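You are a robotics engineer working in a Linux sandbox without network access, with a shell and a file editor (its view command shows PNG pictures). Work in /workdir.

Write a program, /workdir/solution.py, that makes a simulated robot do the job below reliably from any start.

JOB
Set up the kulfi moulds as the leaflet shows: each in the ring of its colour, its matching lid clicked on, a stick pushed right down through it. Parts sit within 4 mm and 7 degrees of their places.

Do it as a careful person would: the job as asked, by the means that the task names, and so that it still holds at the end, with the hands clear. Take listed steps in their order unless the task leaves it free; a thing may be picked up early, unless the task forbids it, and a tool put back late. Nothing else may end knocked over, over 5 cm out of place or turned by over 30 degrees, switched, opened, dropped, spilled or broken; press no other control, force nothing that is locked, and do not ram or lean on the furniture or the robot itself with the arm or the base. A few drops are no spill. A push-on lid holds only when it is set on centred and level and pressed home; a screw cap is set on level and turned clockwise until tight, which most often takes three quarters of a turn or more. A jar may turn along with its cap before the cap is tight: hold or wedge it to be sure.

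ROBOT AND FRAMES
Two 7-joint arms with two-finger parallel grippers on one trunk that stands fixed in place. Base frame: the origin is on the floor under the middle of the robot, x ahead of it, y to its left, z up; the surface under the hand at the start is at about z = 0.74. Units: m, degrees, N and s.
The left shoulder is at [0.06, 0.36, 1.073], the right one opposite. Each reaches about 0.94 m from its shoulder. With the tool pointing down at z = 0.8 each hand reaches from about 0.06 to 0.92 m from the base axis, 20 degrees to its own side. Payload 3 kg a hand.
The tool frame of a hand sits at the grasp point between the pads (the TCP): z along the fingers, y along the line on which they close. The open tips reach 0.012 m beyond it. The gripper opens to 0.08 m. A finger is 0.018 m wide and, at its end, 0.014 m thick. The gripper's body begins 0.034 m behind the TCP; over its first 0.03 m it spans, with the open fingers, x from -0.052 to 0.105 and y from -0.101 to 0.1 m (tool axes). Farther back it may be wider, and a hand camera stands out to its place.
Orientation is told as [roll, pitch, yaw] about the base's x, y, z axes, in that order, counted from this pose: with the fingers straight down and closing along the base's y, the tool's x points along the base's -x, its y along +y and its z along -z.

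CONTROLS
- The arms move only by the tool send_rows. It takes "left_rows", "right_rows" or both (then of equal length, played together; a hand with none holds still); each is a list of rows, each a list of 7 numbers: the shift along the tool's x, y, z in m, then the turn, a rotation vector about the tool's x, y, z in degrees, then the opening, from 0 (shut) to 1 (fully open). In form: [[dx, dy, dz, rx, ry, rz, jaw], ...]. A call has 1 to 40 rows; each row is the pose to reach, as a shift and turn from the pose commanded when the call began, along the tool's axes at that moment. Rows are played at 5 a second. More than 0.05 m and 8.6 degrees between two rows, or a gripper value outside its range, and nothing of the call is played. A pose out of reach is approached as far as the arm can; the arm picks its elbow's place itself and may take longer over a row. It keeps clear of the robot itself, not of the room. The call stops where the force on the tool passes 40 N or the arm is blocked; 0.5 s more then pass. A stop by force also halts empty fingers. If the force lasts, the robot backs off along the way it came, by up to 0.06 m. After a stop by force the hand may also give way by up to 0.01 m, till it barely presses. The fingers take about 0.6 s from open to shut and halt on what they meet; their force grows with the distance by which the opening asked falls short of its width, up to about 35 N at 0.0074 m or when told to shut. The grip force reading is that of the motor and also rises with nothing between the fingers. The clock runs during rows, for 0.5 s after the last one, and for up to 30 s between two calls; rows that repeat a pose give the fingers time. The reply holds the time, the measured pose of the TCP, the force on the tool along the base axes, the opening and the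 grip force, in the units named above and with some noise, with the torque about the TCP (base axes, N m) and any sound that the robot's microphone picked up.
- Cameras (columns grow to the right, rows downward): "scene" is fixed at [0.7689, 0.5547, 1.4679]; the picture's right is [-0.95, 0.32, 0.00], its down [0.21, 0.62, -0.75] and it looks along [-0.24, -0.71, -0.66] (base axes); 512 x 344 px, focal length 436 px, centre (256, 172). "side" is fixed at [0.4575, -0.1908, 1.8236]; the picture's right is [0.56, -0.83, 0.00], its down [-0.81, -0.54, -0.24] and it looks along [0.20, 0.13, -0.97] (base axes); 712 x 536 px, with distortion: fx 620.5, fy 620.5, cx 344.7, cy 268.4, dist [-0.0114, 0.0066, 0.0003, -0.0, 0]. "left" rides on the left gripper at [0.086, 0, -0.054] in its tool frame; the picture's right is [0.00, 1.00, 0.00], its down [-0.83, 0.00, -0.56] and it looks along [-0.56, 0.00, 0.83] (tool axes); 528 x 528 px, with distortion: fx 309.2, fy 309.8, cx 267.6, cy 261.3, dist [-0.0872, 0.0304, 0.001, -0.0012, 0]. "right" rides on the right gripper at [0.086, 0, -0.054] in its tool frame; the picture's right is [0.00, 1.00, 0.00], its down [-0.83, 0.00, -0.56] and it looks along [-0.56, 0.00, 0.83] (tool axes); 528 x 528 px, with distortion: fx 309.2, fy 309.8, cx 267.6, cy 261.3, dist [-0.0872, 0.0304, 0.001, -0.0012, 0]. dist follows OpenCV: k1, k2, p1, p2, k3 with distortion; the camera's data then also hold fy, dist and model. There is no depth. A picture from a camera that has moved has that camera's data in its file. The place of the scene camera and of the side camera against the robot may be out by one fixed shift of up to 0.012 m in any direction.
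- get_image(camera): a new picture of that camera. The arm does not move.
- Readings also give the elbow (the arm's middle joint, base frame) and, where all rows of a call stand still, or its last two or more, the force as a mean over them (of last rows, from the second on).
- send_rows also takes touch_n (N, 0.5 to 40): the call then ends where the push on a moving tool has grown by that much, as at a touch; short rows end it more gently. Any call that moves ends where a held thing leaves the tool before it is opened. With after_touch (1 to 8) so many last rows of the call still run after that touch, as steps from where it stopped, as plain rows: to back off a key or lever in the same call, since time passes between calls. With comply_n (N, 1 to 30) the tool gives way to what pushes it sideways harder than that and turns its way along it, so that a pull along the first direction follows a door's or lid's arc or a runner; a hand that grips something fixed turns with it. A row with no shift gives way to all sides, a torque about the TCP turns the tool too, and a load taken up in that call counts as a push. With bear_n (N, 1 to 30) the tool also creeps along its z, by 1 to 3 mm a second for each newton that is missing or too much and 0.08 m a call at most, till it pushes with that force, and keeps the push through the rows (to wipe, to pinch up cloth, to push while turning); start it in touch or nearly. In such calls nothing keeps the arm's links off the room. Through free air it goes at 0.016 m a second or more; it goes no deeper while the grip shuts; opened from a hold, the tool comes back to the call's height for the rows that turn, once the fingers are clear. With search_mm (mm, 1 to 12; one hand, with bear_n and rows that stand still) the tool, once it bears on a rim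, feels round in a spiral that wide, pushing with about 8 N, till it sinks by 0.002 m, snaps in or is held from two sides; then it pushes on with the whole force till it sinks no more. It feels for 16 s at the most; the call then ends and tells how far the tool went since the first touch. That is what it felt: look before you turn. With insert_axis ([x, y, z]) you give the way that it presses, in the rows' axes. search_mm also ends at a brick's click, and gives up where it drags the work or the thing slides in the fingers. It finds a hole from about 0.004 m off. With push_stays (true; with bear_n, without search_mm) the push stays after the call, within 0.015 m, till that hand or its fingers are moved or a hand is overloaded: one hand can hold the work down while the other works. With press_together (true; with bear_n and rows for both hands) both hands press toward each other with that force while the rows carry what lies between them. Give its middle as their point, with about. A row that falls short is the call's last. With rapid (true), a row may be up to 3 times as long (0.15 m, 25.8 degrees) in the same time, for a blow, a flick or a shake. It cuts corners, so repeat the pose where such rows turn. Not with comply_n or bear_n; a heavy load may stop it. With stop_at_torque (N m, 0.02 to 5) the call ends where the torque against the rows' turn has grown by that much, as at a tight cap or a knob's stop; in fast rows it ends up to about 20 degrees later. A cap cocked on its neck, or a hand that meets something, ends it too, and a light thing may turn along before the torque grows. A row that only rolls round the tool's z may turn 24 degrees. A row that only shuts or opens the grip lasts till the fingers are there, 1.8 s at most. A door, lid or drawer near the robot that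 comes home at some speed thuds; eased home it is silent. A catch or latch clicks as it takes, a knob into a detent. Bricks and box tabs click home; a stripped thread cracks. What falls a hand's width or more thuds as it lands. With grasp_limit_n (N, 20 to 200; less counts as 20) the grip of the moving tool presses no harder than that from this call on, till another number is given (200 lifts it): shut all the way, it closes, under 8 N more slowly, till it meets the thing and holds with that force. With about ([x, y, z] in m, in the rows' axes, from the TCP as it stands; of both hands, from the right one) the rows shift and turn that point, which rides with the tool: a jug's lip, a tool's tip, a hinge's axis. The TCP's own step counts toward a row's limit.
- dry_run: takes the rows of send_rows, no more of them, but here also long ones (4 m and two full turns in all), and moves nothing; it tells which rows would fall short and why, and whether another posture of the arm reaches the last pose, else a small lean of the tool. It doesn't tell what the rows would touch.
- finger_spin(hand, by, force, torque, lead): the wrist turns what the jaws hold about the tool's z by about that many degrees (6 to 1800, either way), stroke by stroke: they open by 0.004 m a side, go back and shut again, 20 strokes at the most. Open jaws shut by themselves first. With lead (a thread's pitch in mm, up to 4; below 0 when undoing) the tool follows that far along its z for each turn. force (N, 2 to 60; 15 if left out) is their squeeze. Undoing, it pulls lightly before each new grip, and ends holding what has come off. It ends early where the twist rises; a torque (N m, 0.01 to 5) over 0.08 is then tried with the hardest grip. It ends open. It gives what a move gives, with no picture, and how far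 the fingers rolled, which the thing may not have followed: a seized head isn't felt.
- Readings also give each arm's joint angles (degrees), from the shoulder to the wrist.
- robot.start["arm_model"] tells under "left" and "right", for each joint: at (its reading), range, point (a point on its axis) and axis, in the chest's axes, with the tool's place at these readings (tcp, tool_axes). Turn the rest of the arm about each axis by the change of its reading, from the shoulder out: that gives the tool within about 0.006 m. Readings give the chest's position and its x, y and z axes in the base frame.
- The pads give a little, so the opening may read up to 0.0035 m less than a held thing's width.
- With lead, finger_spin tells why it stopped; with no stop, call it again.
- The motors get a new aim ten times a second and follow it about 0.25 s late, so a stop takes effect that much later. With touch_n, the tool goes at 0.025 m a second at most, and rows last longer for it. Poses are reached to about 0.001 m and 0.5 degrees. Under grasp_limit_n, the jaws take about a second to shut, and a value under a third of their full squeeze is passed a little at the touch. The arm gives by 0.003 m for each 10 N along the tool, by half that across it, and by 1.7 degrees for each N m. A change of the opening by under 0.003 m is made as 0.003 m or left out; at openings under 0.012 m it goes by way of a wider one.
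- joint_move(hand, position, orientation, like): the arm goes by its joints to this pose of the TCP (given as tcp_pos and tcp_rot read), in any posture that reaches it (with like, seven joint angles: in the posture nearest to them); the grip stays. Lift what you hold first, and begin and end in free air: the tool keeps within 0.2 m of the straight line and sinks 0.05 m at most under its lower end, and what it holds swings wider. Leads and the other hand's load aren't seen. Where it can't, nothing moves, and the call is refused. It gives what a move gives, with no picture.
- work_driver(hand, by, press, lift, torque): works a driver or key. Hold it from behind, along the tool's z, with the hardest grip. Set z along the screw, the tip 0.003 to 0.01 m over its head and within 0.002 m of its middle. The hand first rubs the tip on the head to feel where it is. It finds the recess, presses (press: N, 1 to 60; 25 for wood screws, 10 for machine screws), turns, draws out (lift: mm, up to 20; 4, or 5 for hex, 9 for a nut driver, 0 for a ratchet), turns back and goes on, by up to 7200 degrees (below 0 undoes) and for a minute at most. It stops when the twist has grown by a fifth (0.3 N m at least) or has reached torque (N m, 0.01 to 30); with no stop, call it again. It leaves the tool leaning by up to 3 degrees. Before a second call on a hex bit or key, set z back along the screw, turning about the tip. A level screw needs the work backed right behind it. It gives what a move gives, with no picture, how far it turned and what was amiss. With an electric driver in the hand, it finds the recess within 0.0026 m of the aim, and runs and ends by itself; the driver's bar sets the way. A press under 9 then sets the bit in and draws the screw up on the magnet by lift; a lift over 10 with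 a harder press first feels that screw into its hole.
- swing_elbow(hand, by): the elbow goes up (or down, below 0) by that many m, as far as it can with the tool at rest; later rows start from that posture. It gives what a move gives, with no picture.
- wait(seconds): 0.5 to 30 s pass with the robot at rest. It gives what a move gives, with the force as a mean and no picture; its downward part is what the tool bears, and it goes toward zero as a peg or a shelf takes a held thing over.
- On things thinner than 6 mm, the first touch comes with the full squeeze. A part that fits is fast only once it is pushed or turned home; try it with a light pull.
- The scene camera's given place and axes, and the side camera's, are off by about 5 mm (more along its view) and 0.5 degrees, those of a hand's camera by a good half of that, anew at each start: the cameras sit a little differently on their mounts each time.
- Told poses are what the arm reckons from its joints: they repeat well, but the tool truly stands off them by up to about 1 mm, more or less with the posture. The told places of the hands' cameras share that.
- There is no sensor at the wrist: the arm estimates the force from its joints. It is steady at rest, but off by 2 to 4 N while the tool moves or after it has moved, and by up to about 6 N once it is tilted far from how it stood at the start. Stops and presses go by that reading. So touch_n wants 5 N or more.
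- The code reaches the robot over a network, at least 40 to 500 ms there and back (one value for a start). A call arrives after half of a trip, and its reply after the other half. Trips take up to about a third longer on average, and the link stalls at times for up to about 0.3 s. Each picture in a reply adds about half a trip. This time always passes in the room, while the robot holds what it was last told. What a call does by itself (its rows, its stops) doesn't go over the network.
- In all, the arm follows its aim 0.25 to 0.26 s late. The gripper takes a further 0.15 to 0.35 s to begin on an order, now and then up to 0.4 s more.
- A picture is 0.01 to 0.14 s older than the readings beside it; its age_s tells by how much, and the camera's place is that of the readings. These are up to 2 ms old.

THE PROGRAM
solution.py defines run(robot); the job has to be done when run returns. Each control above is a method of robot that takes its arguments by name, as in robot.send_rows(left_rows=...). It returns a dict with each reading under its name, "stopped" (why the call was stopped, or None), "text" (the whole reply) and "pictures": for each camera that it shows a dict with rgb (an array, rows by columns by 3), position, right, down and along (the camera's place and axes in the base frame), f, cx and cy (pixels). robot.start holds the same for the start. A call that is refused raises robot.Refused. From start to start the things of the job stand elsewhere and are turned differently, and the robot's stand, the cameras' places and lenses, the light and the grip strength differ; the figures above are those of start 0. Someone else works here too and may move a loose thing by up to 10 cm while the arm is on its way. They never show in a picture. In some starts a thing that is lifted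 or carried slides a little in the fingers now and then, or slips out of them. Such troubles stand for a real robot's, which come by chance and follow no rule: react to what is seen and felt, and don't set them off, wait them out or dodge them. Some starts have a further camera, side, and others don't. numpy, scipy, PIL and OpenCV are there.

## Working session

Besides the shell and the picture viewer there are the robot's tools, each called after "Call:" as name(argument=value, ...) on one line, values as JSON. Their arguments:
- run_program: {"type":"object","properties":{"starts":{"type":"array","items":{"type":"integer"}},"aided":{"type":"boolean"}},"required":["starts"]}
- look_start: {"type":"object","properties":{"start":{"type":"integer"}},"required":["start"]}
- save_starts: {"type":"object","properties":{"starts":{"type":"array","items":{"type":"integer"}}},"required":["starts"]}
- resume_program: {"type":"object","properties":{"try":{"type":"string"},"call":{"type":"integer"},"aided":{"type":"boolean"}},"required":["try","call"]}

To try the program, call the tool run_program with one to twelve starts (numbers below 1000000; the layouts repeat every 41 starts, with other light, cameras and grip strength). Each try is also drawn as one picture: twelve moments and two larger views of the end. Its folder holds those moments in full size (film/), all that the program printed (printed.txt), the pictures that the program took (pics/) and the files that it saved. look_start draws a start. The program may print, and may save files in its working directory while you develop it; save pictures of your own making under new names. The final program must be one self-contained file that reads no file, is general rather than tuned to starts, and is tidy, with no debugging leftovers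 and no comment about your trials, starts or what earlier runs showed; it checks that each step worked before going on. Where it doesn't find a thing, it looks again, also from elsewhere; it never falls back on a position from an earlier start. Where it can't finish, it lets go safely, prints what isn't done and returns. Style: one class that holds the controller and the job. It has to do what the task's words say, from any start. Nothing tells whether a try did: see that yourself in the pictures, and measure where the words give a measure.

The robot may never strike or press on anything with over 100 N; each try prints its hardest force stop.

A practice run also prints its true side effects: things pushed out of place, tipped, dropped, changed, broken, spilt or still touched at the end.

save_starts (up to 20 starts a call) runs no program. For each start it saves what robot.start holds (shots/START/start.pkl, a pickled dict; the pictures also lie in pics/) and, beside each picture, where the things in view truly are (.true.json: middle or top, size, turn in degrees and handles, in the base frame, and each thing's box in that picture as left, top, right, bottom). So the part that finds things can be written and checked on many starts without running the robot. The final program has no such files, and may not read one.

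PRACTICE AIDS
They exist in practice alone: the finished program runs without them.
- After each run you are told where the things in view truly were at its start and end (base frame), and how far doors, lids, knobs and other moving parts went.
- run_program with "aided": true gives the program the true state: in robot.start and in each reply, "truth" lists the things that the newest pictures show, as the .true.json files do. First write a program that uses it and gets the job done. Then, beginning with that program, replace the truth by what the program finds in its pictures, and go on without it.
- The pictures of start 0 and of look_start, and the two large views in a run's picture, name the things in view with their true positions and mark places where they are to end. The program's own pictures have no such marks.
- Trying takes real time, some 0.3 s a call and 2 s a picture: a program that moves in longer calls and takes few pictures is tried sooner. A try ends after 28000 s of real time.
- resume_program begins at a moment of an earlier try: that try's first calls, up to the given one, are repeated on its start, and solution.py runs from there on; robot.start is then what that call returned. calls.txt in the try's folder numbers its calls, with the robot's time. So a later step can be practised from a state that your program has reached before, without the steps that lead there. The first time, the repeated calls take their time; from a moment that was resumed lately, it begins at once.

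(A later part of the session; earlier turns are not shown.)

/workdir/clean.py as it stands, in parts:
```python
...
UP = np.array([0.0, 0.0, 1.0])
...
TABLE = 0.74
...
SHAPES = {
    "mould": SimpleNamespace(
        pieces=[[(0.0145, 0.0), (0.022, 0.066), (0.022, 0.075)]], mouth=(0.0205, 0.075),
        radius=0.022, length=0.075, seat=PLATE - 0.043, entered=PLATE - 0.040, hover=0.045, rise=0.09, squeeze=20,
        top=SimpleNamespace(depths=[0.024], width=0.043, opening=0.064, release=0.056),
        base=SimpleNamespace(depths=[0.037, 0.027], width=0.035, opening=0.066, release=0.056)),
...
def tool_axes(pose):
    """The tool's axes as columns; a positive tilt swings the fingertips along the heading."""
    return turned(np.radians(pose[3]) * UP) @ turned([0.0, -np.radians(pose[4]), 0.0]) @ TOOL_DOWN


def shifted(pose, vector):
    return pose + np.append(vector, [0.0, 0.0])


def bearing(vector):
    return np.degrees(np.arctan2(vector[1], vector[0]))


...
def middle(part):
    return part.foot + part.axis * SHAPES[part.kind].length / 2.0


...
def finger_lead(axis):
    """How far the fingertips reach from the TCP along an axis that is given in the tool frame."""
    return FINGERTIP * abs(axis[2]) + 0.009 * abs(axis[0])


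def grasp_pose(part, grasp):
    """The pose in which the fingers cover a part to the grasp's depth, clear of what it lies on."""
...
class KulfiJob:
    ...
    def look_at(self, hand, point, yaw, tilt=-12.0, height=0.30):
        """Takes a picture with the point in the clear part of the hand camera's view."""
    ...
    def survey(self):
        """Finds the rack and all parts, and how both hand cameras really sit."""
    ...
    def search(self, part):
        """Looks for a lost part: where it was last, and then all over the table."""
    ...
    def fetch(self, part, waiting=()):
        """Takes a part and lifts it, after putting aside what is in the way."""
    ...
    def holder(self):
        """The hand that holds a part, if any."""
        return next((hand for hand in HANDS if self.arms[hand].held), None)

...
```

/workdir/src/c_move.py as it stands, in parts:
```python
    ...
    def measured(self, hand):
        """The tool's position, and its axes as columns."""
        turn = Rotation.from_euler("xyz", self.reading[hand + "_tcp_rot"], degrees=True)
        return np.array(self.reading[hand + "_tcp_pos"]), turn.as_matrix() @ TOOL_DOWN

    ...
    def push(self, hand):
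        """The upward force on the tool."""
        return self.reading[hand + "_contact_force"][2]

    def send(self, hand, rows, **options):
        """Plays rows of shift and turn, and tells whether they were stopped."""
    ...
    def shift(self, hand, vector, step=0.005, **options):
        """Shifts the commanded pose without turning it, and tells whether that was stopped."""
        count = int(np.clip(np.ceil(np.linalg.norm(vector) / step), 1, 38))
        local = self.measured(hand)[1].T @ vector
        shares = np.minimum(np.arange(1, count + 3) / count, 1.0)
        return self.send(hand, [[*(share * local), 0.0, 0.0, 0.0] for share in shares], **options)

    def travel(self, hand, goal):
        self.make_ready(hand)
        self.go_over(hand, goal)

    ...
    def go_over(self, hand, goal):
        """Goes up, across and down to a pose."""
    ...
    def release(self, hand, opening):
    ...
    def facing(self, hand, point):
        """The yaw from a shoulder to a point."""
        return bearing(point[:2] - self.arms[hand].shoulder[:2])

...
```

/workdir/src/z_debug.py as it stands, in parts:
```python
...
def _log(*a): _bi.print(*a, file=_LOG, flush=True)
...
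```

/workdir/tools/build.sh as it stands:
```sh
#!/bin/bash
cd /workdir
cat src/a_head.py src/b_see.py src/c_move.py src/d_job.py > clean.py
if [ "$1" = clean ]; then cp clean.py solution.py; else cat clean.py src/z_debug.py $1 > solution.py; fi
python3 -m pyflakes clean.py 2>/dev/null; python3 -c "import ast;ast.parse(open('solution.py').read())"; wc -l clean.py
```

View /workdir/view/looks.png

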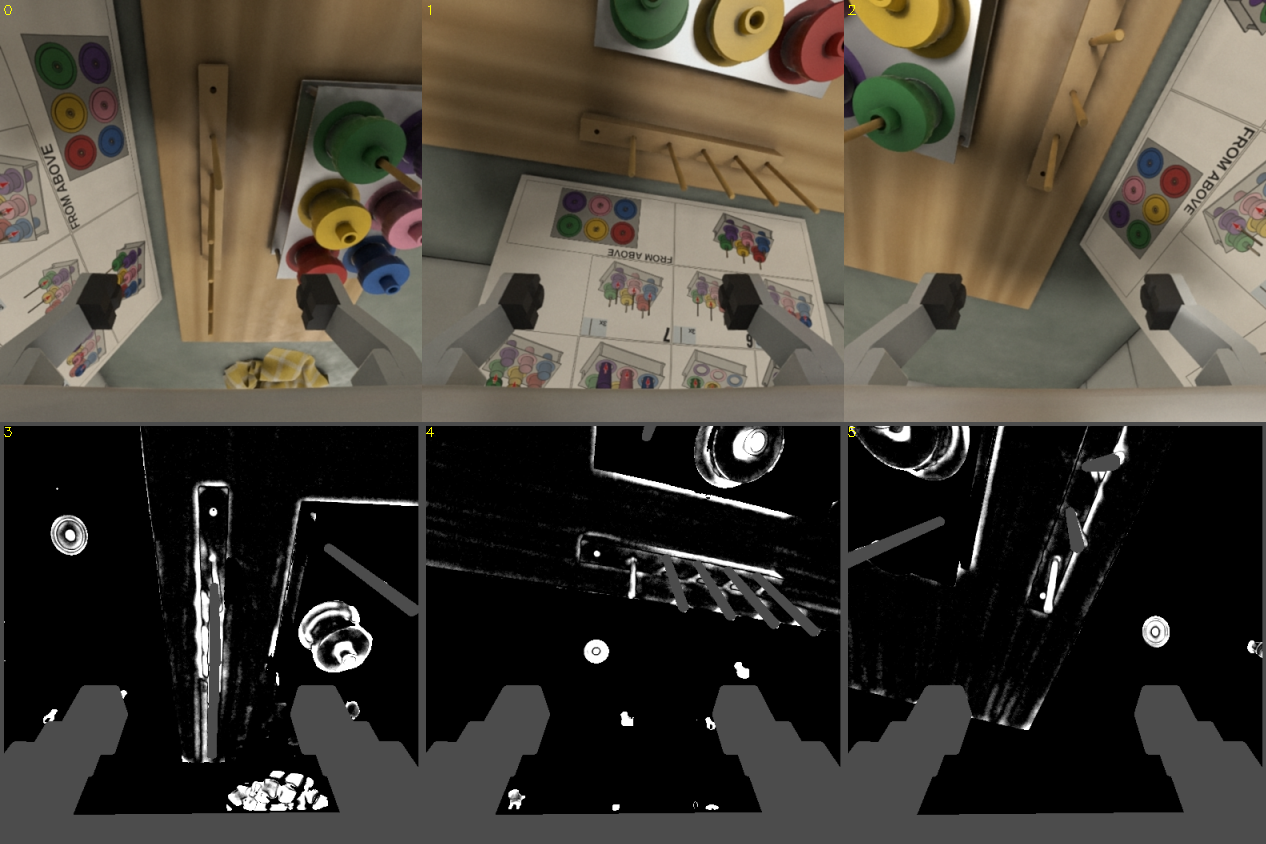

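```bash
cd /workdir; cat > src/y_exp.py <<'E'


_Logged = KulfiJob
class KulfiJob(_Logged):
    def run(self):
        self.survey()
        part = self.parts[14]
        self.fetch(part); hand = self.holder(); arm = self.arms[hand]
        spot = self.rack[:2] + [-0.20, 0.0]
        pose = np.array([*spot, TABLE + 0.105, 90.0 * -arm.side, 35.0])
        self.travel(hand, pose); self.release(hand, 0.03); self.shift(hand, 0.08 * UP, step=0.015)
        for tilt, mode in [(0, 0), (14, 0), (14, 1), (14, 2), (-14, 0), (-14, 1), (7, 0), (7, 1), (0, 1), (21, 1), (-28, 1), (14, 0), (14, 1)]:
            self.look_at(hand, spot, 0.0)
            t = [t for t in self._truth if t["name"] == "bamboo stick" and t["tilt"] > 45][0]
            _log("TRUE", t)
            part.state = "lost"; part.foot = np.array(t["centre"]) - 0.0625 * part.axis
            self.search(part); spot = middle(part)[:2]
            yaw = min((bearing(part.axis) + k * 180 for k in (-2, -1, 0, 1)), key=lambda y: abs(y - self.facing(hand, spot) + 30 * arm.side))
            grasp = SimpleNamespace(hand=hand, hold=SHAPES["stick"].base, depth=0.06, yaw=yaw, tilt=tilt, pitch=90)
            arm.opening = 0.026
            g = grasp_pose(part, grasp); g[2] = TABLE + finger_lead(UP @ tool_axes(g))
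            self.go_over(hand, shifted(g, 0.03 * UP)); slack = self.push(hand)
            self.shift(hand, g[:3] - 0.005 * UP - self.measured(hand)[0], step=0.004, touch_n=7.0)
            if mode == 1:
                self.shift(hand, -0.0015 * UP)
            arm.opening = 0.0
            self.send(hand, np.zeros((6, 6)), **({"bear_n": 6.0} if mode == 2 else {}))
            self.shift(hand, 0.015 * UP)
            print("tilt", tilt, "mode", mode, "width", self.reading[hand + "_grip_width"], "touch z %.4f" % g[2])
            self.shift(hand, -0.012 * UP, step=0.004); self.release(hand, 0.026); self.shift(hand, 0.05 * UP, step=0.015)
E
tools/build.sh src/y_exp.py
```

```text
1657 clean.py
```

Call:
run_program(starts=[22], aided=true)

```text
start 22: the program ran to its end; ended at 583 s after 267 calls; force stops 3, the hardest at 47 N; side effects: none; picture: runs/013_start22/film.png
truly, at the start (base frame, m): red mould middle [0.735, 0.219, 0.786], turned -151.0 degrees; bamboo stick middle [0.765, 0.14, 0.812], turned -90.0 degrees; yellow mould middle [0.542, 0.274, 0.786], turned -30.0 degrees; bamboo stick middle [0.765, 0.1, 0.812], turned -90.0 degrees; green mould middle [0.701, 0.385, 0.786], turned 170.0 degrees; bamboo stick middle [0.765, 0.06, 0.812], turned -90.0 degrees; blue mould middle [0.78, 0.314, 0.786], turned -82.0 degrees; bamboo stick middle [0.765, 0.02, 0.812], turned -90.0 degrees; pink mould middle [0.546, 0.385, 0.786], turned -61.0 degrees; bamboo stick middle [0.765, -0.02, 0.812], turned -90.0 degrees; purple mould middle [0.627, 0.257, 0.786], turned -167.0 degrees; bamboo stick middle [0.765, -0.06, 0.812], turned -90.0 degrees; red mould lid middle [0.566, -0.24, 0.761], turned -90.0 degrees; yellow mould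 lid middle [0.786, -0.151, 0.761], turned -155.0 degrees; green mould lid middle [0.653, -0.162, 0.761], turned 145.0 degrees; blue mould lid middle [0.548, -0.162, 0.761], turned 109.0 degrees
truly, at the end (base frame, m): red mould middle [0.735, 0.219, 0.786], turned -151.0 degrees; bamboo stick middle [0.766, 0.14, 0.811], turned -90.0 degrees; yellow mould middle [0.542, 0.274, 0.786], turned -30.0 degrees; bamboo stick middle [0.766, 0.1, 0.811], turned -90.0 degrees; green mould middle [0.701, 0.385, 0.786], turned 170.0 degrees; bamboo stick middle [0.766, 0.06, 0.811], turned -90.0 degrees; blue mould middle [0.78, 0.314, 0.786], turned -82.0 degrees; bamboo stick middle [0.324, 0.07, 0.742], turned -4.0 degrees; pink mould middle [0.546, 0.385, 0.786], turned -61.0 degrees; bamboo stick middle [0.766, -0.02, 0.811], turned -90.0 degrees; purple mould middle [0.627, 0.257, 0.786], turned -167.0 degrees; bamboo stick middle [0.766, -0.06, 0.811], turned -90.0 degrees; red mould lid middle [0.566, -0.24, 0.761], turned -90.0 degrees; yellow mould lid middle [0.786, -0.151, 0.761], turned -155.0 degrees; green mould lid middle [0.653, -0.162, 0.761], turned 145.0 degrees; blue mould lid middle [0.548, -0.162, 0.761], turned 109.0 degrees
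tilt 0 mode 0 width 0.0 touch z 0.7520
tilt 14 mode 0 width 0.0034 touch z 0.7538
tilt 14 mode 1 width 0.0034 touch z 0.7538
tilt 14 mode 2 width 0.0034 touch z 0.7538
tilt -14 mode 0 width 0.0034 touch z 0.7538
tilt -14 mode 1 width 0.0034 touch z 0.7538
tilt 7 mode 0 width 0.0034 touch z 0.7530
tilt 7 mode 1 width 0.0034 touch z 0.7530
tilt 0 mode 1 width 0.0034 touch z 0.7520
tilt 21 mode 1 width 0.0034 touch z 0.7544
tilt -28 mode 1 width 0.0034 touch z 0.7548
tilt 14 mode 0 width 0.0034 touch z 0.7538
tilt 14 mode 1 width 0.0034 touch z 0.7538
```

```bash
cd /workdir; ls; ls runs; cat tools/build.sh; wc -l src/*.py; cat runs/013_start22/printed.txt | head -60
```

```text
clean.py
pics
runs
shots
solution.py
src
src_v1
start0
tools
view
003_start0
004_start0
005_start0
006_start0
007_start1
007_start2
007_start3
007_start4
008_start0
009_start0
009_start3
010_start1
010_start2
010_start4
010_start5
010_start6
010_start7
010_start8
010_start9
011_start10
011_start11
011_start12
011_start13
011_start14
011_start15
011_start16
011_start17
011_start18
011_start19
011_start20
011_start21
012_start22
012_start23
012_start24
012_start25
013_start22
#!/bin/bash
cd /workdir
cat src/a_head.py src/b_see.py src/c_move.py src/d_job.py > clean.py
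if [ "$1" = clean ]; then cp clean.py solution.py; else cat clean.py src/z_debug.py $1 > solution.py; fi
python3 -m pyflakes clean.py 2>/dev/null; python3 -c "import ast;ast.parse(open('solution.py').read())"; wc -l clean.py
  639 src/a_head.py
  273 src/b_see.py
  302 src/c_move.py
  443 src/d_job.py
   30 src/y_exp.py
   29 src/y_inject.py
  105 src/z_debug.py
 1821 total
tilt 0 mode 0 width 0.0 touch z 0.7520
tilt 14 mode 0 width 0.0034 touch z 0.7538
tilt 14 mode 1 width 0.0034 touch z 0.7538
tilt 14 mode 2 width 0.0034 touch z 0.7538
tilt -14 mode 0 width 0.0034 touch z 0.7538
tilt -14 mode 1 width 0.0034 touch z 0.7538
tilt 7 mode 0 width 0.0034 touch z 0.7530
tilt 7 mode 1 width 0.0034 touch z 0.7530
tilt 0 mode 1 width 0.0034 touch z 0.7520
tilt 21 mode 1 width 0.0034 touch z 0.7544
tilt -28 mode 1 width 0.0034 touch z 0.7548
tilt 14 mode 0 width 0.0034 touch z 0.7538
tilt 14 mode 1 width 0.0034 touch z 0.7538
```

```bash
cd /workdir; cat src/a_head.py
```

```text
"""Sets up the kulfi moulds: moulds into their rings, lids clicked on, sticks pushed down.

Parts are found by fitting their outlines to the hand cameras' pictures. A hand pose is
[x, y, z, yaw, tilt]: the fingers always close along a level line, and a tilt about that line
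extends the reach. Lengths are in metres and angles in degrees.
"""
import functools
import itertools
from types import SimpleNamespace

import cv2
import numpy as np
from scipy.optimize import linear_sum_assignment
from scipy.spatial.transform import Rotation

HANDS = ("left", "right")
UP = np.array([0.0, 0.0, 1.0])
TOOL_DOWN = np.diag([-1.0, 1.0, -1.0])

TABLE = 0.74
BOARD = TABLE + 0.009
PLATE = BOARD + 0.049
WORK_SPACE = np.array([[0.28, -0.80, TABLE - 0.012], [1.00, 0.80, PLATE + 0.11]])

# The leaflet fills the far row of rings and then the near one, each from right to left.
RING_PITCH, RING_RADIUS = 0.068, 0.031
RING_SLOTS = RING_PITCH * np.array([[row, column] for row in (0.5, -0.5) for column in (-1, 0, 1)])
RACK_HALF_SIZE = (0.071, 0.109)
FLOOR = [0.0, 0.0, 0.0, 2.0, 2.0, 0.0, 0.0]

# pieces: convex solids of revolution as (radius, height) profiles; mouth: the opening's edge;
# seat: the foot's height in the rack, and entered: one that it only gets under if it is in its
# opening; hover: the foot's height over that opening for the first look, and rise: the hand's way
# down from there. A part is held by its top end, or by its base when it has fallen over.
# depths: how far the fingers may cover it from that end; width: its width there;
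# opening, release: the fingers' opening for taking it and for letting go.
SHAPES = {
    "mould": SimpleNamespace(
        pieces=[[(0.0145, 0.0), (0.022, 0.066), (0.022, 0.075)]], mouth=(0.0205, 0.075),
        radius=0.022, length=0.075, seat=PLATE - 0.043, entered=PLATE - 0.040, hover=0.045, rise=0.09, squeeze=20,
        top=SimpleNamespace(depths=[0.024], width=0.043, opening=0.064, release=0.056),
        base=SimpleNamespace(depths=[0.037, 0.027], width=0.035, opening=0.066, release=0.056)),
    "lid": SimpleNamespace(
        pieces=[[(0.025, 0.0), (0.025, 0.0105), (0.024, 0.0118)], [(0.007, 0.0118), (0.007, 0.0253)]],
        mouth=(0.005, 0.0253),
        radius=0.025, length=0.0253, seat=PLATE + 0.0228, entered=PLATE + 0.0275, hover=0.065, rise=0.075, squeeze=200,
        top=SimpleNamespace(depths=[0.0115], width=0.014, opening=0.036, release=0.030),
        base=SimpleNamespace(depths=[0.009], width=0.049, opening=0.070, release=0.066)),
    "stick": SimpleNamespace(
        pieces=[[(0.0025, 0.0), (0.0025, 0.125)]], mouth=None,
        radius=0.0025, length=0.125, seat=PLATE - 0.040, entered=PLATE + 0.046, hover=0.045, rise=0.135, squeeze=200,
        top=SimpleNamespace(depths=[0.027], width=0.005, opening=0.022, release=0.020),
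        base=SimpleNamespace(depths=[0.07, 0.055, 0.04, 0.025], width=0.005, opening=0.026, release=0.022)),
}
HOLDER_HEIGHT = 0.025

FULL_OPENING = 0.08
FINGERTIP = 0.012
ARM_GIVE = 0.0005
SPARE_REACH = 0.007
TRAVEL_GAP = 0.018
HOVER, LOW_HOVER = 0.10, 0.04
MEETING_POINT = np.array([0.47, 0.0, 0.95])
YAWS = np.arange(-240.0, 241.0, 10.0)
TILTS = (0.0, 7.0, -7.0, 14.0, -14.0, 21.0, -21.0, 28.0, -28.0)
SEARCH_OFFSETS = [(x, y) for x in (0.12, -0.10) for y in (-0.5, -0.25, 0.0, 0.25, 0.5)]
HAND_OVER_COST, DETOUR_COST = 6.0, 12.0
MAX_STEPS = 24

# Hue range and least saturation, after balancing the picture on the wooden board.
HUES = {"purple": (-100, -38, 0.2), "pink": (-30, 14, 0.17), "red": (-6, 18, 0.35),
        "yellow": (37, 58, 0.57), "green": (85, 150, 0.17), "blue": (205, 245, 0.25),
        "bamboo": (24, 46, 0.36)}
COLOURS = [colour for colour in HUES if colour != "bamboo"]
WOOD_RGB = np.array([1.26, 1.0, 0.70])


def changed(thing, **fields):
    """A copy of a namespace with some fields replaced."""
    return SimpleNamespace(**{**vars(thing), **fields})


def other_hand(hand):
    return HANDS[1 - HANDS.index(hand)]


def unit(vectors):
    return vectors / np.maximum(np.linalg.norm(vectors, axis=-1, keepdims=True), 1e-12)


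def turned(rotation_vector):
    return cv2.Rodrigues(np.asarray(rotation_vector, float))[0]


def heading(yaw):
    """The level unit vector at a yaw."""
    return np.array([np.cos(np.radians(yaw)), np.sin(np.radians(yaw)), 0.0])


def tool_axes(pose):
    """The tool's axes as columns; a positive tilt swings the fingertips along the heading."""
    return turned(np.radians(pose[3]) * UP) @ turned([0.0, -np.radians(pose[4]), 0.0]) @ TOOL_DOWN


def shifted(pose, vector):
    return pose + np.append(vector, [0.0, 0.0])


def bearing(vector):
    return np.degrees(np.arctan2(vector[1], vector[0]))


def lean(axis):
    """Degrees between an axis and the vertical."""
    return np.degrees(np.arccos(np.clip(axis[2], -1.0, 1.0)))


def pitch(axis):
    """The tilt at which a hand holds upright an axis that is given in its tool frame."""
    return (np.degrees(np.arctan2(-axis[0], -axis[2])) + 140.0) % 360.0 - 140.0


def middle(part):
    return part.foot + part.axis * SHAPES[part.kind].length / 2.0


def lowest(part):
    return np.vstack(solids(part))[:, 2].min()


def reversed_part(part):
    return changed(part, foot=2.0 * middle(part) - part.foot, axis=-part.axis)


def directions(count):
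    """Unit vectors spread evenly over all directions."""
    heights, angles = np.linspace(1.0, -1.0, count), np.pi * (3.0 - np.sqrt(5.0)) * np.arange(count)
    radii = np.sqrt(1.0 - heights ** 2)
    return np.column_stack([radii * np.cos(angles), radii * np.sin(angles), heights])


def crosswise(axis):
    """Two unit vectors square to an axis and to each other."""
    first = unit(np.cross(axis, [1.0, 0.0, 0.0] if abs(axis[0]) < 0.8 else UP))
    return np.array([first, np.cross(axis, first)])


def circle(centre, axis, radius, count=48):
    angles = np.linspace(0.0, 2.0 * np.pi, count, endpoint=False)
    return centre + radius * np.column_stack([np.cos(angles), np.sin(angles)]) @ crosswise(axis)


def solid_points(kind, foot, axis, count=48):
    """Points on the edge circles of a part, one array for each convex piece."""
    return [np.vstack([circle(foot + height * axis, axis, radius, count) for radius, height in piece])
            for piece in SHAPES[kind].pieces]


def solids(part, count=24):
    return solid_points(part.kind, part.foot, part.axis, count)


def finger_boxes(opening):
    """Both fingers as (low, high) boxes in the tool frame."""
    half = opening / 2.0
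    sections = [(0.009, 0.0, 0.0145, -0.007, 0.012), (0.0095, 0.006, 0.020, -0.016, -0.007),
                (0.0105, 0.008, 0.027, -0.040, -0.016)]
    return [((-x, side * (half + inner), top), (x, side * (half + outer), tip))
            for side in (-1, 1) for x, inner, outer, top, tip in sections]


def hand_points(opening):
    """Points on the fingers, body, cable box, camera and wrist, in the tool frame."""
    boxes = [(box, 0.005) for box in finger_boxes(opening)] + [
        (((-0.024, -0.103, -0.100), (0.024, 0.103, -0.034)), 0.010),
        (((-0.054, -0.020, -0.090), (-0.025, 0.020, -0.042)), 0.010),
        (((0.068, -0.022, -0.085), (0.110, 0.022, -0.044)), 0.010),
        (((0.025, -0.008, -0.070), (0.070, 0.008, -0.062)), 0.010),
        (((-0.090, -0.090, -0.115), (0.090, 0.090, -0.115)), 0.020)]
    points = []
    for (low, high), spacing in boxes:
        ticks = [np.linspace(a, b, int(np.ceil(abs(b - a) / spacing)) + 1) for a, b in zip(low, high)]
        grid = np.array(list(itertools.product(*ticks)))
        points.append(grid[np.isclose(grid[:, 0], low[0]) | np.isclose(grid[:, 0], high[0])
                           | np.isclose(grid[:, 2], high[2])])
    return np.vstack(points)


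def finger_lead(axis):
    """How far the fingertips reach from the TCP along an axis that is given in the tool frame."""
    return FINGERTIP * abs(axis[2]) + 0.009 * abs(axis[0])


def grasp_pose(part, grasp):
    """The pose in which the fingers cover a part to the grasp's depth, clear of what it lies on."""
    shape, pose = SHAPES[part.kind], np.array([0.0, 0.0, 0.0, grasp.yaw, grasp.tilt])
    lead = finger_lead(part.axis @ tool_axes(pose))
    if grasp.hold is shape.top:
        return shifted(pose, part.foot + (shape.length - grasp.depth + lead) * part.axis)
    pose[:3] = part.foot + (grasp.depth - lead) * part.axis + 0.004 * (UP - part.axis[2] * part.axis)
    pose[2] = max(pose[2], lowest(part) + finger_lead(UP @ tool_axes(pose)))
    return pose


def way_out(part, grasp):
    """The direction from which the fingers come at a part."""
    return part.axis if grasp.hold is SHAPES[part.kind].top else UP


def clears_palm(part, grasp):
    pose = grasp_pose(part, grasp)
    return ((np.vstack(solids(part, 8)) - pose[:3]) @ tool_axes(pose)[:, 2]).min() > -0.028


def pressing_spots(part):
    """Places on the upper side of a fallen part."""
    if part.kind == "lid":
        points = np.vstack(solids(part))
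        return [points[points[:, 2] > points[:, 2].max() - 0.002].mean(axis=0)]
    radii, heights = np.array(SHAPES[part.kind].pieces[0]).T
    return [part.foot + height * part.axis + np.interp(height, heights, radii) * unit(UP - part.axis[2] * part.axis)
            for height in np.linspace(0.08, 0.92, 4) * heights[-1]]


def top_grip(kind, angle):
    """The foot and axis, in the tool frame, of a part held by its top end at a pitch."""
    shape, axis = SHAPES[kind], UP @ tool_axes([0.0, 0.0, 0.0, 0.0, angle])
    return -(shape.length - shape.top.depths[0] + finger_lead(axis)) * axis, axis


def holding_pose(grip, foot, yaw):
    """The pose that holds a gripped part upright with its foot at a place."""
    pose = np.array([0.0, 0.0, 0.0, yaw, pitch(grip[1])])
    return shifted(pose, foot - tool_axes(pose) @ grip[0])


def columns(part):
    """Rounded upright boxes that enclose a part's pieces."""
    found = []
    for piece in SHAPES[part.kind].pieces:
        radii, heights = np.array(piece).T
        centre, half = part.foot + part.axis * (heights[0] + heights[-1]) / 2.0, part.axis * np.ptp(heights) / 2.0
        top = centre[2] + abs(half[2]) + radii.max() * np.linalg.norm(part.axis[:2])
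        found.append([*centre[:2], bearing(half), np.linalg.norm(half[:2]), 0.0, radii.max(), top])
    return found


def column_offsets(points, boxes):
    """How far each point lies beside and above each of some rounded upright boxes.

    A column is [x, y, yaw, half length, half width, corner radius, top].
    """
    x, y, yaw, half_length, half_width, radius, top = np.array(boxes).T
    dx, dy = points[:, 0, None] - x, points[:, 1, None] - y
    cos, sin = np.cos(np.radians(yaw)), np.sin(np.radians(yaw))
    beside = np.hypot(np.maximum(np.abs(dx * cos + dy * sin) - half_length, 0.0),
                      np.maximum(np.abs(dy * cos - dx * sin) - half_width, 0.0)) - radius
    return beside, points[:, 2, None] - top


def project(view, points):
    """Pixel places of points in the base frame."""
    local = (points - view.position) @ view.axes
    depth = np.maximum(local[..., 2], 1e-3)
    x, y = np.clip(local[..., 0] / depth, -2.0, 2.0), np.clip(local[..., 1] / depth, -2.0, 2.0)
    k1, k2, p1, p2, k3 = view.distortion
    r2 = x * x + y * y
    gain = 1.0 + r2 * (k1 + r2 * (k2 + r2 * k3))
    return view.centre + view.focal * np.stack([x * gain + 2 * p1 * x * y + p2 * (r2 + 2 * x * x),
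                                                y * gain + p1 * (r2 + 2 * y * y) + 2 * p2 * x * y], -1)


def ray(view, pixel):
    flat = ((np.asarray(pixel, float) - view.centre) / view.focal).reshape(1, 1, 2)
    return unit(view.axes @ np.append(cv2.undistortPoints(flat, np.eye(3), view.distortion), 1.0))


def on_plane(view, pixel, height):
    """Where a pixel's ray meets the level plane at a height."""
    along = ray(view, pixel)
    return view.position + along * (height - view.position[2]) / min(along[2], -1e-3)


def triangulate(sightings):
    """The point nearest to the rays of some (view, pixel) pairs, and by how much they miss it."""
    across = np.array([np.eye(3) - np.outer(ray(*sighting), ray(*sighting)) for sighting in sightings])
    eyes = np.array([view.position for view, _ in sightings])
    point = np.linalg.lstsq(np.vstack(across), np.einsum("kij,kj->ki", across, eyes).ravel(), rcond=None)[0]
    return point, np.linalg.norm(np.einsum("kij,kj->ki", across, point - eyes), axis=1).max()


def in_work_space(point):
    return np.all((WORK_SPACE[0] < point) & (point < WORK_SPACE[1]))


def sample(image, pixels, outside=0.0):
    """Interpolates an image at an array of pixel places."""
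    grid = np.atleast_2d(pixels).astype(np.float32)
    grid = grid.reshape(grid.shape[0], -1, 2)
    values = cv2.remap(image, grid, None, cv2.INTER_LINEAR, borderValue=outside)
    return values.reshape(pixels.shape[:-1] + image.shape[2:])


def painted(view, point_sets, grow=0):
    """A mask of the picture's pixels that some convex point sets cover."""
    mask = np.zeros(view.hidden.shape, np.uint8)
    for points in point_sets:
        if ((points - view.position) @ view.axes[:, 2]).min() > 0.01:
            hull = cv2.convexHull(np.round(project(view, points) * 8).astype(np.int32))
            cv2.fillConvexPoly(mask, hull, 1, shift=3)
    if grow:
        mask = cv2.dilate(mask, cv2.getStructuringElement(cv2.MORPH_ELLIPSE, (2 * grow + 1,) * 2))
    return mask.astype(np.float32)


def without(view, parts):
    """The view with the pixels that some parts cover hidden as well."""
    covered = painted(view, [solid for part in parts for solid in solids(part, 16)], 2)
    return changed(view, hidden=np.maximum(view.hidden, covered))


def cropped(view, points, margin):
    """The window of a view round some points."""
    pixels, size = project(view, points), np.array(view.hidden.shape[::-1])
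    low = np.clip(pixels.min(axis=0) - margin, 0, size - 2).astype(int)
    high = np.clip(pixels.max(axis=0) + margin, low + 2, size).astype(int)
    window = np.s_[low[1]:high[1], low[0]:high[0]]
    return changed(view, centre=view.centre - low, hidden=view.hidden[window], value=view.value[window],
                   masks={colour: mask[window] for colour, mask in view.masks.items()})


def thin_lines(view):
    """How much each pixel looks like part of a thin bamboo-coloured line."""
    levels = np.clip(view.features + np.float32([80, 80, 0]), 0, 255).astype(np.uint8)
    contrast = np.linalg.norm(levels.astype(np.float32) - cv2.medianBlur(levels, 21), axis=2)
    return np.clip((contrast - 2.0) / 10.0, 0.0, 1.0) * view.masks["bamboo"]


def loop_normals(pixels):
    """Outward normals along a closed convex curve in a picture."""
    tangents = np.roll(pixels, -1, axis=0) - np.roll(pixels, 1, axis=0)
    normals = unit(tangents[:, ::-1] * [1.0, -1.0])
    return normals * np.sign(((pixels - pixels.mean(axis=0)) * normals).sum())


def outline(view, kind, foot, axis):
    """Points on a part's silhouette, and their outward normals in the picture."""
< truncated lines 349-350 >
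...xis)]
    spacing, least = (5.0, 0.25) if kind == "stick" else (3.5, 0.0)
    points, normals = [], []
    for hull in hulls:
        ends = np.vstack([hull, hull[:1]])
        steps = np.maximum(np.linalg.norm(np.diff(project(view, ends), axis=0), axis=1) / spacing, least)
        along = np.concatenate([[0.0], np.cumsum(steps)])
        at = np.linspace(0.0, along[-1], int(np.clip(along[-1], 12, 200)), endpoint=False)
        loop = np.stack([np.interp(at, along, ends[:, i]) for i in range(3)], axis=1)
        pixels = project(view, loop)
        shown = np.ones(len(loop), bool)
        for other in hulls:
            if other is not hull:
                shown &= sample(painted(view, [other]), pixels) < 0.1
        points.append(loop[shown])
        normals.append(loop_normals(pixels)[shown])
    return np.vstack(points), np.vstack(normals)


def find_edges(view, pixels, normals, reach, colour):
    """Seeks along each normal the edge where a colour ends, or with no colour where dark ends.

    Returns how far along the normals the edges lie, and how sure each one is.
    """
    offsets = np.arange(-reach - 2.5, reach + 2.6, 0.5)
    lines = pixels[:, None] + offsets[:, None] * normals[:, None]
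    profile = sample(view.features, lines)
    change = profile[:, 4:] - profile[:, :-4]
    strength = np.linalg.norm(change, axis=2) if colour else np.maximum(1.5 * change[..., 2], 0.0)
    score = strength[:, 2:-2] * np.exp(-0.5 * (offsets[4:-4] / reach) ** 2)
    if colour:
        inside = sample(view.masks[colour], lines)
        floor = 0.5 if colour == "bamboo" else 0.2
        score *= floor + np.clip(inside[:, :-8] - inside[:, 8:], 0.0, 1.0)
    around = score.argmax(axis=1)[:, None] + np.arange(5)
    peak = np.take_along_axis(strength, around, axis=1)
    mass = np.maximum(peak - 0.6 * peak.max(axis=1, keepdims=True), 1e-6)
    shift = (mass * offsets[2:-2][around]).sum(axis=1) / mass.sum(axis=1)
    crest = np.maximum(peak[:, 0], peak[:, 4]) < peak.max(axis=1)
    return shift, np.clip((peak[:, 2] - 2.0) / 10.0, 0.0, 1.0) * crest


def fit_edges(marks, spread, reaches):
    """Fits a model's parameters to edges in pictures, by robust Gauss-Newton steps.

    marks(x) lists groups (view, normals, colour, pixels), where pixels(x) places the group's
    marks in the view. spread is each parameter's expected size. Returns the parameters and the
    share of the visible marks that lie on an edge.
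    """
    spread = np.asarray(spread, float)
    x, support = np.zeros(len(spread)), 0.0
    for reach in reaches:
        slopes, shifts, weights = [], [], []
        for view, normals, colour, pixels in marks(x):
            at = pixels(x)
            shown = sample(view.hidden, at, outside=1.0) < 0.1
            if shown.any():
                shift, weight = find_edges(view, at[shown], normals[shown], reach, colour)
                slope = [((pixels(x + 1e-3 * step) - at) * normals).sum(axis=1) for step in np.diag(spread)]
                slopes.append(1e3 * np.array(slope).T[shown])
                shifts.append(shift)
                weights.append(weight)
        if sum(map(len, shifts)) < 10:
            return x, 0.0
        slopes, shifts, weights = np.vstack(slopes), np.concatenate(shifts), np.concatenate(weights)
        step = np.zeros(len(x))
        for scale in np.geomspace(reach, max(0.5, reach / 6.0), 6):
            trust = weights / (1.0 + ((shifts - slopes @ step) / scale) ** 2) ** 2
            step = np.linalg.solve(slopes.T @ (trust[:, None] * slopes) + np.eye(len(x)),
                                   slopes.T @ (trust * shifts) - x / spread)
        x = x + step * spread
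        support = np.mean((np.abs(shifts - slopes @ step) < 1.0) & (weights > 0.15))
    return x, support


def fit_part(views, part, shifts, turns=(), pivot=None, reaches=(8, 4, 2, 2), above=-1.0):
    """Fits a part's outline, letting it shift along and turn about the given vectors.

    Each vector's length is the expected size of that change. Only marks over the height above
    count. Returns the fitted copy, with the share of its outline that was seen as support.
    """
    shape = SHAPES[part.kind]
    pivot = middle(part) if pivot is None else pivot
    twists = np.array([np.append(shift, np.zeros(3)) for shift in shifts]
                      + [np.append(np.zeros(3), turn) for turn in turns])

    def motion(x):
        twist = x @ twists
        return pivot + twist[:3], turned(twist[3:])

    def placed(x):
        origin, turn = motion(x)
        return origin + turn @ (part.foot - pivot), turn @ part.axis

    def group(view, x, points, normals, colour):
        origin, turn = motion(x)
        keep = points[:, 2] > above
        local = (points[keep] - origin) @ turn
        return view, normals[keep], colour, lambda y: project(view, motion(y)[0] + local @ motion(y)[1].T)

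    def marks(x):
        foot, axis = placed(x)
        groups = []
        for view in views:
            groups.append(group(view, x, *outline(view, part.kind, foot, axis), part.colour))
            if shape.mouth:
                centre = foot + shape.mouth[1] * axis
                mouth, eye = circle(centre, axis, shape.mouth[0]), unit(view.position - centre)
                near = (mouth - centre) @ eye > -0.2 * shape.mouth[0]
                if eye @ axis > 0.25:
                    groups.append(group(view, x, mouth[near], loop_normals(project(view, mouth))[near], None))
        return [found for found in groups if len(found[1])]

    x, support = fit_edges(marks, np.ones(len(twists)), reaches)
    foot, axis = placed(x)
    return changed(part, foot=foot, axis=axis, support=support)


def fit_standing_stick(views, stick, spread):
    """Fits a stick that stands in its holder, where it may lean a little."""
    return fit_part(views, stick, spread * np.eye(3)[:2], 0.008 * np.eye(3)[:2],
                    stick.foot + 0.1 * stick.axis, (4, 3, 2, 2), BOARD + HOLDER_HEIGHT + 0.005)


def fit_loose(views, part, spread, reaches=(8, 4, 2, 2)):
    """Fits a part that is not in the rack; one that stands on the board or table stays on it."""
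    if part.state == "held" or lean(part.axis) > 8.0 or part.foot[2] > BOARD + 0.0045:
        return fit_part(views, part, np.diag([spread, spread, 0.002]), 0.03 * crosswise(part.axis), reaches=reaches)
    if part.kind == "stick":
        return fit_standing_stick(views, part, 0.002)
    rough = fit_part(views, changed(part, axis=UP), np.diag([spread, spread, 0.004]), reaches=reaches)
    sight = rough.foot - np.mean([view.position for view in views], axis=0)
    rough.foot = rough.foot + sight / sight[2] * ((TABLE if rough.foot[2] < BOARD - 0.0035 else BOARD) - rough.foot[2])
    return fit_part(views, rough, 0.002 * np.eye(3)[:2], reaches=(4, 2, 2))


def tint_steps(view, points, span):
    """How much the tint, regardless of shade, changes round each point of a line that runs up the picture."""
    pixels = project(view, points)
    profile = np.mean([sample(view.features, pixels + [side, 0.0]) for side in (-1.5, 0.0, 1.5)], axis=0)
    tint = 60.0 * profile[:, :2] / (profile[:, 2:] + 5.0)
    return np.pad(np.linalg.norm(tint[2 * span:] - tint[:-2 * span], axis=1), span)


def first_peak(places, steps, least):
    """The place of the first step of some strength, or zero if there is none."""
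    first = np.argmax(steps > least)
    return places[first + steps[first:first + 8].argmax()] if steps[first] > least else 0.0


def stick_swing(view, tip):
    """By what angle about the closing line a held stick's visible end lies off a supposed tip."""
    angles = np.arange(-20.0, 20.0, 0.15)
    arm = tip + SHAPES["stick"].radius * view.tool[:, 0] - view.tcp
    points = view.tcp + Rotation.from_rotvec(np.radians(angles)[:, None] * view.tool[:, 1]).apply(arm)
    return first_peak(angles, tint_steps(view, points, 3), 8.0)


def stick_slide(view, stick):
    """How far a held stick has slid down, from where its top end shows, and as far as its tip bears that out."""
    shape, sight = SHAPES["stick"], stick.foot - view.position
    by_tip = (np.radians(stick_swing(view, stick.foot)) * np.linalg.norm(stick.foot - view.tcp)
              * -(sight @ stick.axis) / np.linalg.norm(np.cross(sight, stick.axis)))
    slides = np.arange(np.clip(by_tip + 0.008, 0.008, shape.top.depths[0]), -0.012, -0.0003)
    back = stick.foot - shape.radius * view.tool[:, 0]
    steps = tint_steps(view, back + (shape.length - slides[:, None]) * stick.axis, 4)
    return first_peak(slides, steps, np.clip(0.7 * steps.max(), 6.0, 14.0))


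def template(view, part):
    """Masks of the pixels that should show a part's colour, and of those just around it.

    A standing mould's lower wall and inner bottom are left out, since they mirror other things.
    """
    whole = solids(part)
    inside = painted(view, whole)
    around = painted(view, whole, int(np.clip(0.12 * np.sqrt(inside.sum()), 3, 9))) - painted(view, whole, 1)
    if part.kind == "mould" and lean(part.axis) < 45.0:
        rims = [circle(part.foot + height * part.axis, part.axis, radius, 24)
                for radius, height in ((0.020, 0.05), (0.022, 0.075), (0.013, 0.002))]
        inside = painted(view, [np.vstack(rims[:2])]) * (1.0 - painted(view, rims[2:]))
    return inside, around


def likeness(view, part):
    """How well a mould's or lid's colour fills just its outline, and how much of that shows."""
    points = np.vstack(solids(part))
    view = cropped(view, points, 12)
    inside, around = template(view, part)
    shown, mask = 1.0 - view.hidden, view.masks[part.colour]
    if (inside * shown).sum() < 40 or (around * shown).sum() < 10:
        return 0.0, 0.0
    fill = (mask * inside * shown).sum() / (inside * shown).sum()
    spill = (mask * around * shown).sum() / (around * shown).sum()
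    centre = part.foot + SHAPES[part.kind].length * part.axis
    top = shown * painted(view, [circle(centre, part.axis, 0.016)]) > 0
    shade = np.median(view.value[top]) if top.any() and unit(view.position - centre) @ part.axis > 0.6 else 0.55
    doubt = np.clip(2.0 * (shade - 0.55) * (1.0 if part.kind == "mould" else -1.0), 0.0, 0.3)
    in_frame = painted(view, solids(part)).sum() / cv2.contourArea(cv2.convexHull(np.float32(project(view, points))))
    return fill - 1.5 * spill - doubt, min(in_frame, 1.0) * (inside * shown).sum() / inside.sum()


def agreement(views, part):
    """The mean likeness over the views that show a good deal of the part."""
    scores, shares = np.array([likeness(view, part) for view in views]).T
    weights = np.where(shares > 0.45, shares, 0.0)
    return scores @ weights / (weights.sum() + 0.1)


def patches(view, colour):
    """The pixel centres of the largest patches of a colour that are about a part's size."""
    mask = cv2.morphologyEx(view.masks[colour] * (1.0 - view.hidden), cv2.MORPH_OPEN, np.ones((3, 3)))
    _, _, stats, centres = cv2.connectedComponentsWithStats(mask.astype(np.uint8))
    found = []
    for patch in 1 + np.argsort(-stats[1:, cv2.CC_STAT_AREA])[:8]:
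        place = on_plane(view, centres[patch], BOARD + 0.025)
        scale = view.focal[0] / np.linalg.norm(place - view.position)
        if in_work_space(place) and 3e-4 < stats[patch, cv2.CC_STAT_AREA] / scale ** 2 < 1e-2:
            found.append(centres[patch])
    return found


def stand_on_patch(view, part, pixel):
    """A part standing on the board, where its outline is best filled by a patch of its colour."""
    half = SHAPES[part.kind].length / 2.0
    part = changed(part, foot=on_plane(view, pixel, BOARD + half) - half * UP, axis=UP)
    for _ in range(2):
        inside, around = template(view, part)
        if inside.sum() < 30 or around.sum() < 10:
            break
        x, y, width, height = cv2.boundingRect((inside + around).astype(np.uint8))
        kernel = (inside / inside.sum() - 0.7 * around / around.sum())[y:y + height, x:x + width]
        pad = max(width, height) // 2
        mask = np.pad(np.where(view.hidden > 0, 0.4, view.masks[part.colour]).astype(np.float32), pad,
                      constant_values=0.4)
        scores = cv2.matchTemplate(mask[y:y + height + 2 * pad, x:x + width + 2 * pad],
                                   kernel.astype(np.float32), cv2.TM_CCORR)
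        shift = np.array(cv2.minMaxLoc(scores)[3]) - pad
        part.foot = on_plane(view, project(view, middle(part)) + shift, BOARD + half) - half * UP
    return part


def stick_guesses(views, stick, place):
    """Poses of any attitude, round a place, in which a stick explains thin lines in all views."""
    length = SHAPES["stick"].length
    maps = [np.where(view.hidden > 0, 0.35, cv2.GaussianBlur(thin_lines(view), (0, 0), 1.0)) for view in views]

    def evidence(points):
        return np.array([sample(lines, project(view, points), 0.35) for view, lines in zip(views, maps)])

    across = np.arange(-0.16, 0.16, 0.0025)
    points = np.stack(np.meshgrid(place[0] + across, place[1] + across,
                                  np.arange(TABLE + 0.0025, PLATE + 0.17, 0.0045)), axis=-1)
    votes = evidence(points)
    points = points[(votes.min(axis=0) > 0.3) & (np.sort(votes, axis=0)[-2] > 0.5)]
    if len(points) < 10:
        return
    first, second = points[np.random.default_rng(0).integers(len(points), size=(2, 40000))]
    apart = np.linalg.norm(first - second, axis=1)
    chosen = np.flatnonzero((apart > 0.3 * length) & (apart < length))[:4000]
    if not len(chosen):
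        return
    axes = unit(first - second)[chosen]
    axes *= np.where(axes[:, 2:] < 0.0, -1.0, 1.0)
    lines = (first + second)[chosen, None] / 2.0 + axes[:, None] * np.arange(-30, 31)[:, None] * length / 30.0
    kernel = np.concatenate([np.full(3, -0.06), np.full(31, 1.0 / 31.0), np.full(3, -0.06)])
    scores = np.lib.stride_tricks.sliding_window_view(evidence(lines).mean(axis=0), len(kernel), axis=1) @ kernel
    feet = lines[np.arange(len(lines)), 3 + scores.argmax(axis=1)]
    scores, middles = scores.max(axis=1), feet + axes * length / 2.0
    for _ in range(4):
        best = scores.argmax()
        if scores[best] > 0.4:
            yield changed(stick, foot=feet[best], axis=axes[best])
        scores[np.linalg.norm(middles - middles[best], axis=1) < 0.015] = 0.0


def climb(views, part):
    """Shifts and turns a supposed mould or lid for as long as its agreement grows."""
    best, half = agreement(views, part), SHAPES[part.kind].length / 2.0
    for step in (0.008, 0.008, 0.008, 0.004, 0.004, 0.002):
        for k, sign in itertools.product(range(5), (step, -step)):
            centre = middle(part) + (sign * np.eye(3)[k] if k < 3 else 0.0)
            axis = part.axis if k < 3 else unit(part.axis + 30.0 * sign * crosswise(part.axis)[k - 3])
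            trial = changed(part, foot=centre - half * axis, axis=axis)
            score = agreement(views, trial)
            if score > best:
                best, part = score, trial
    return part
```

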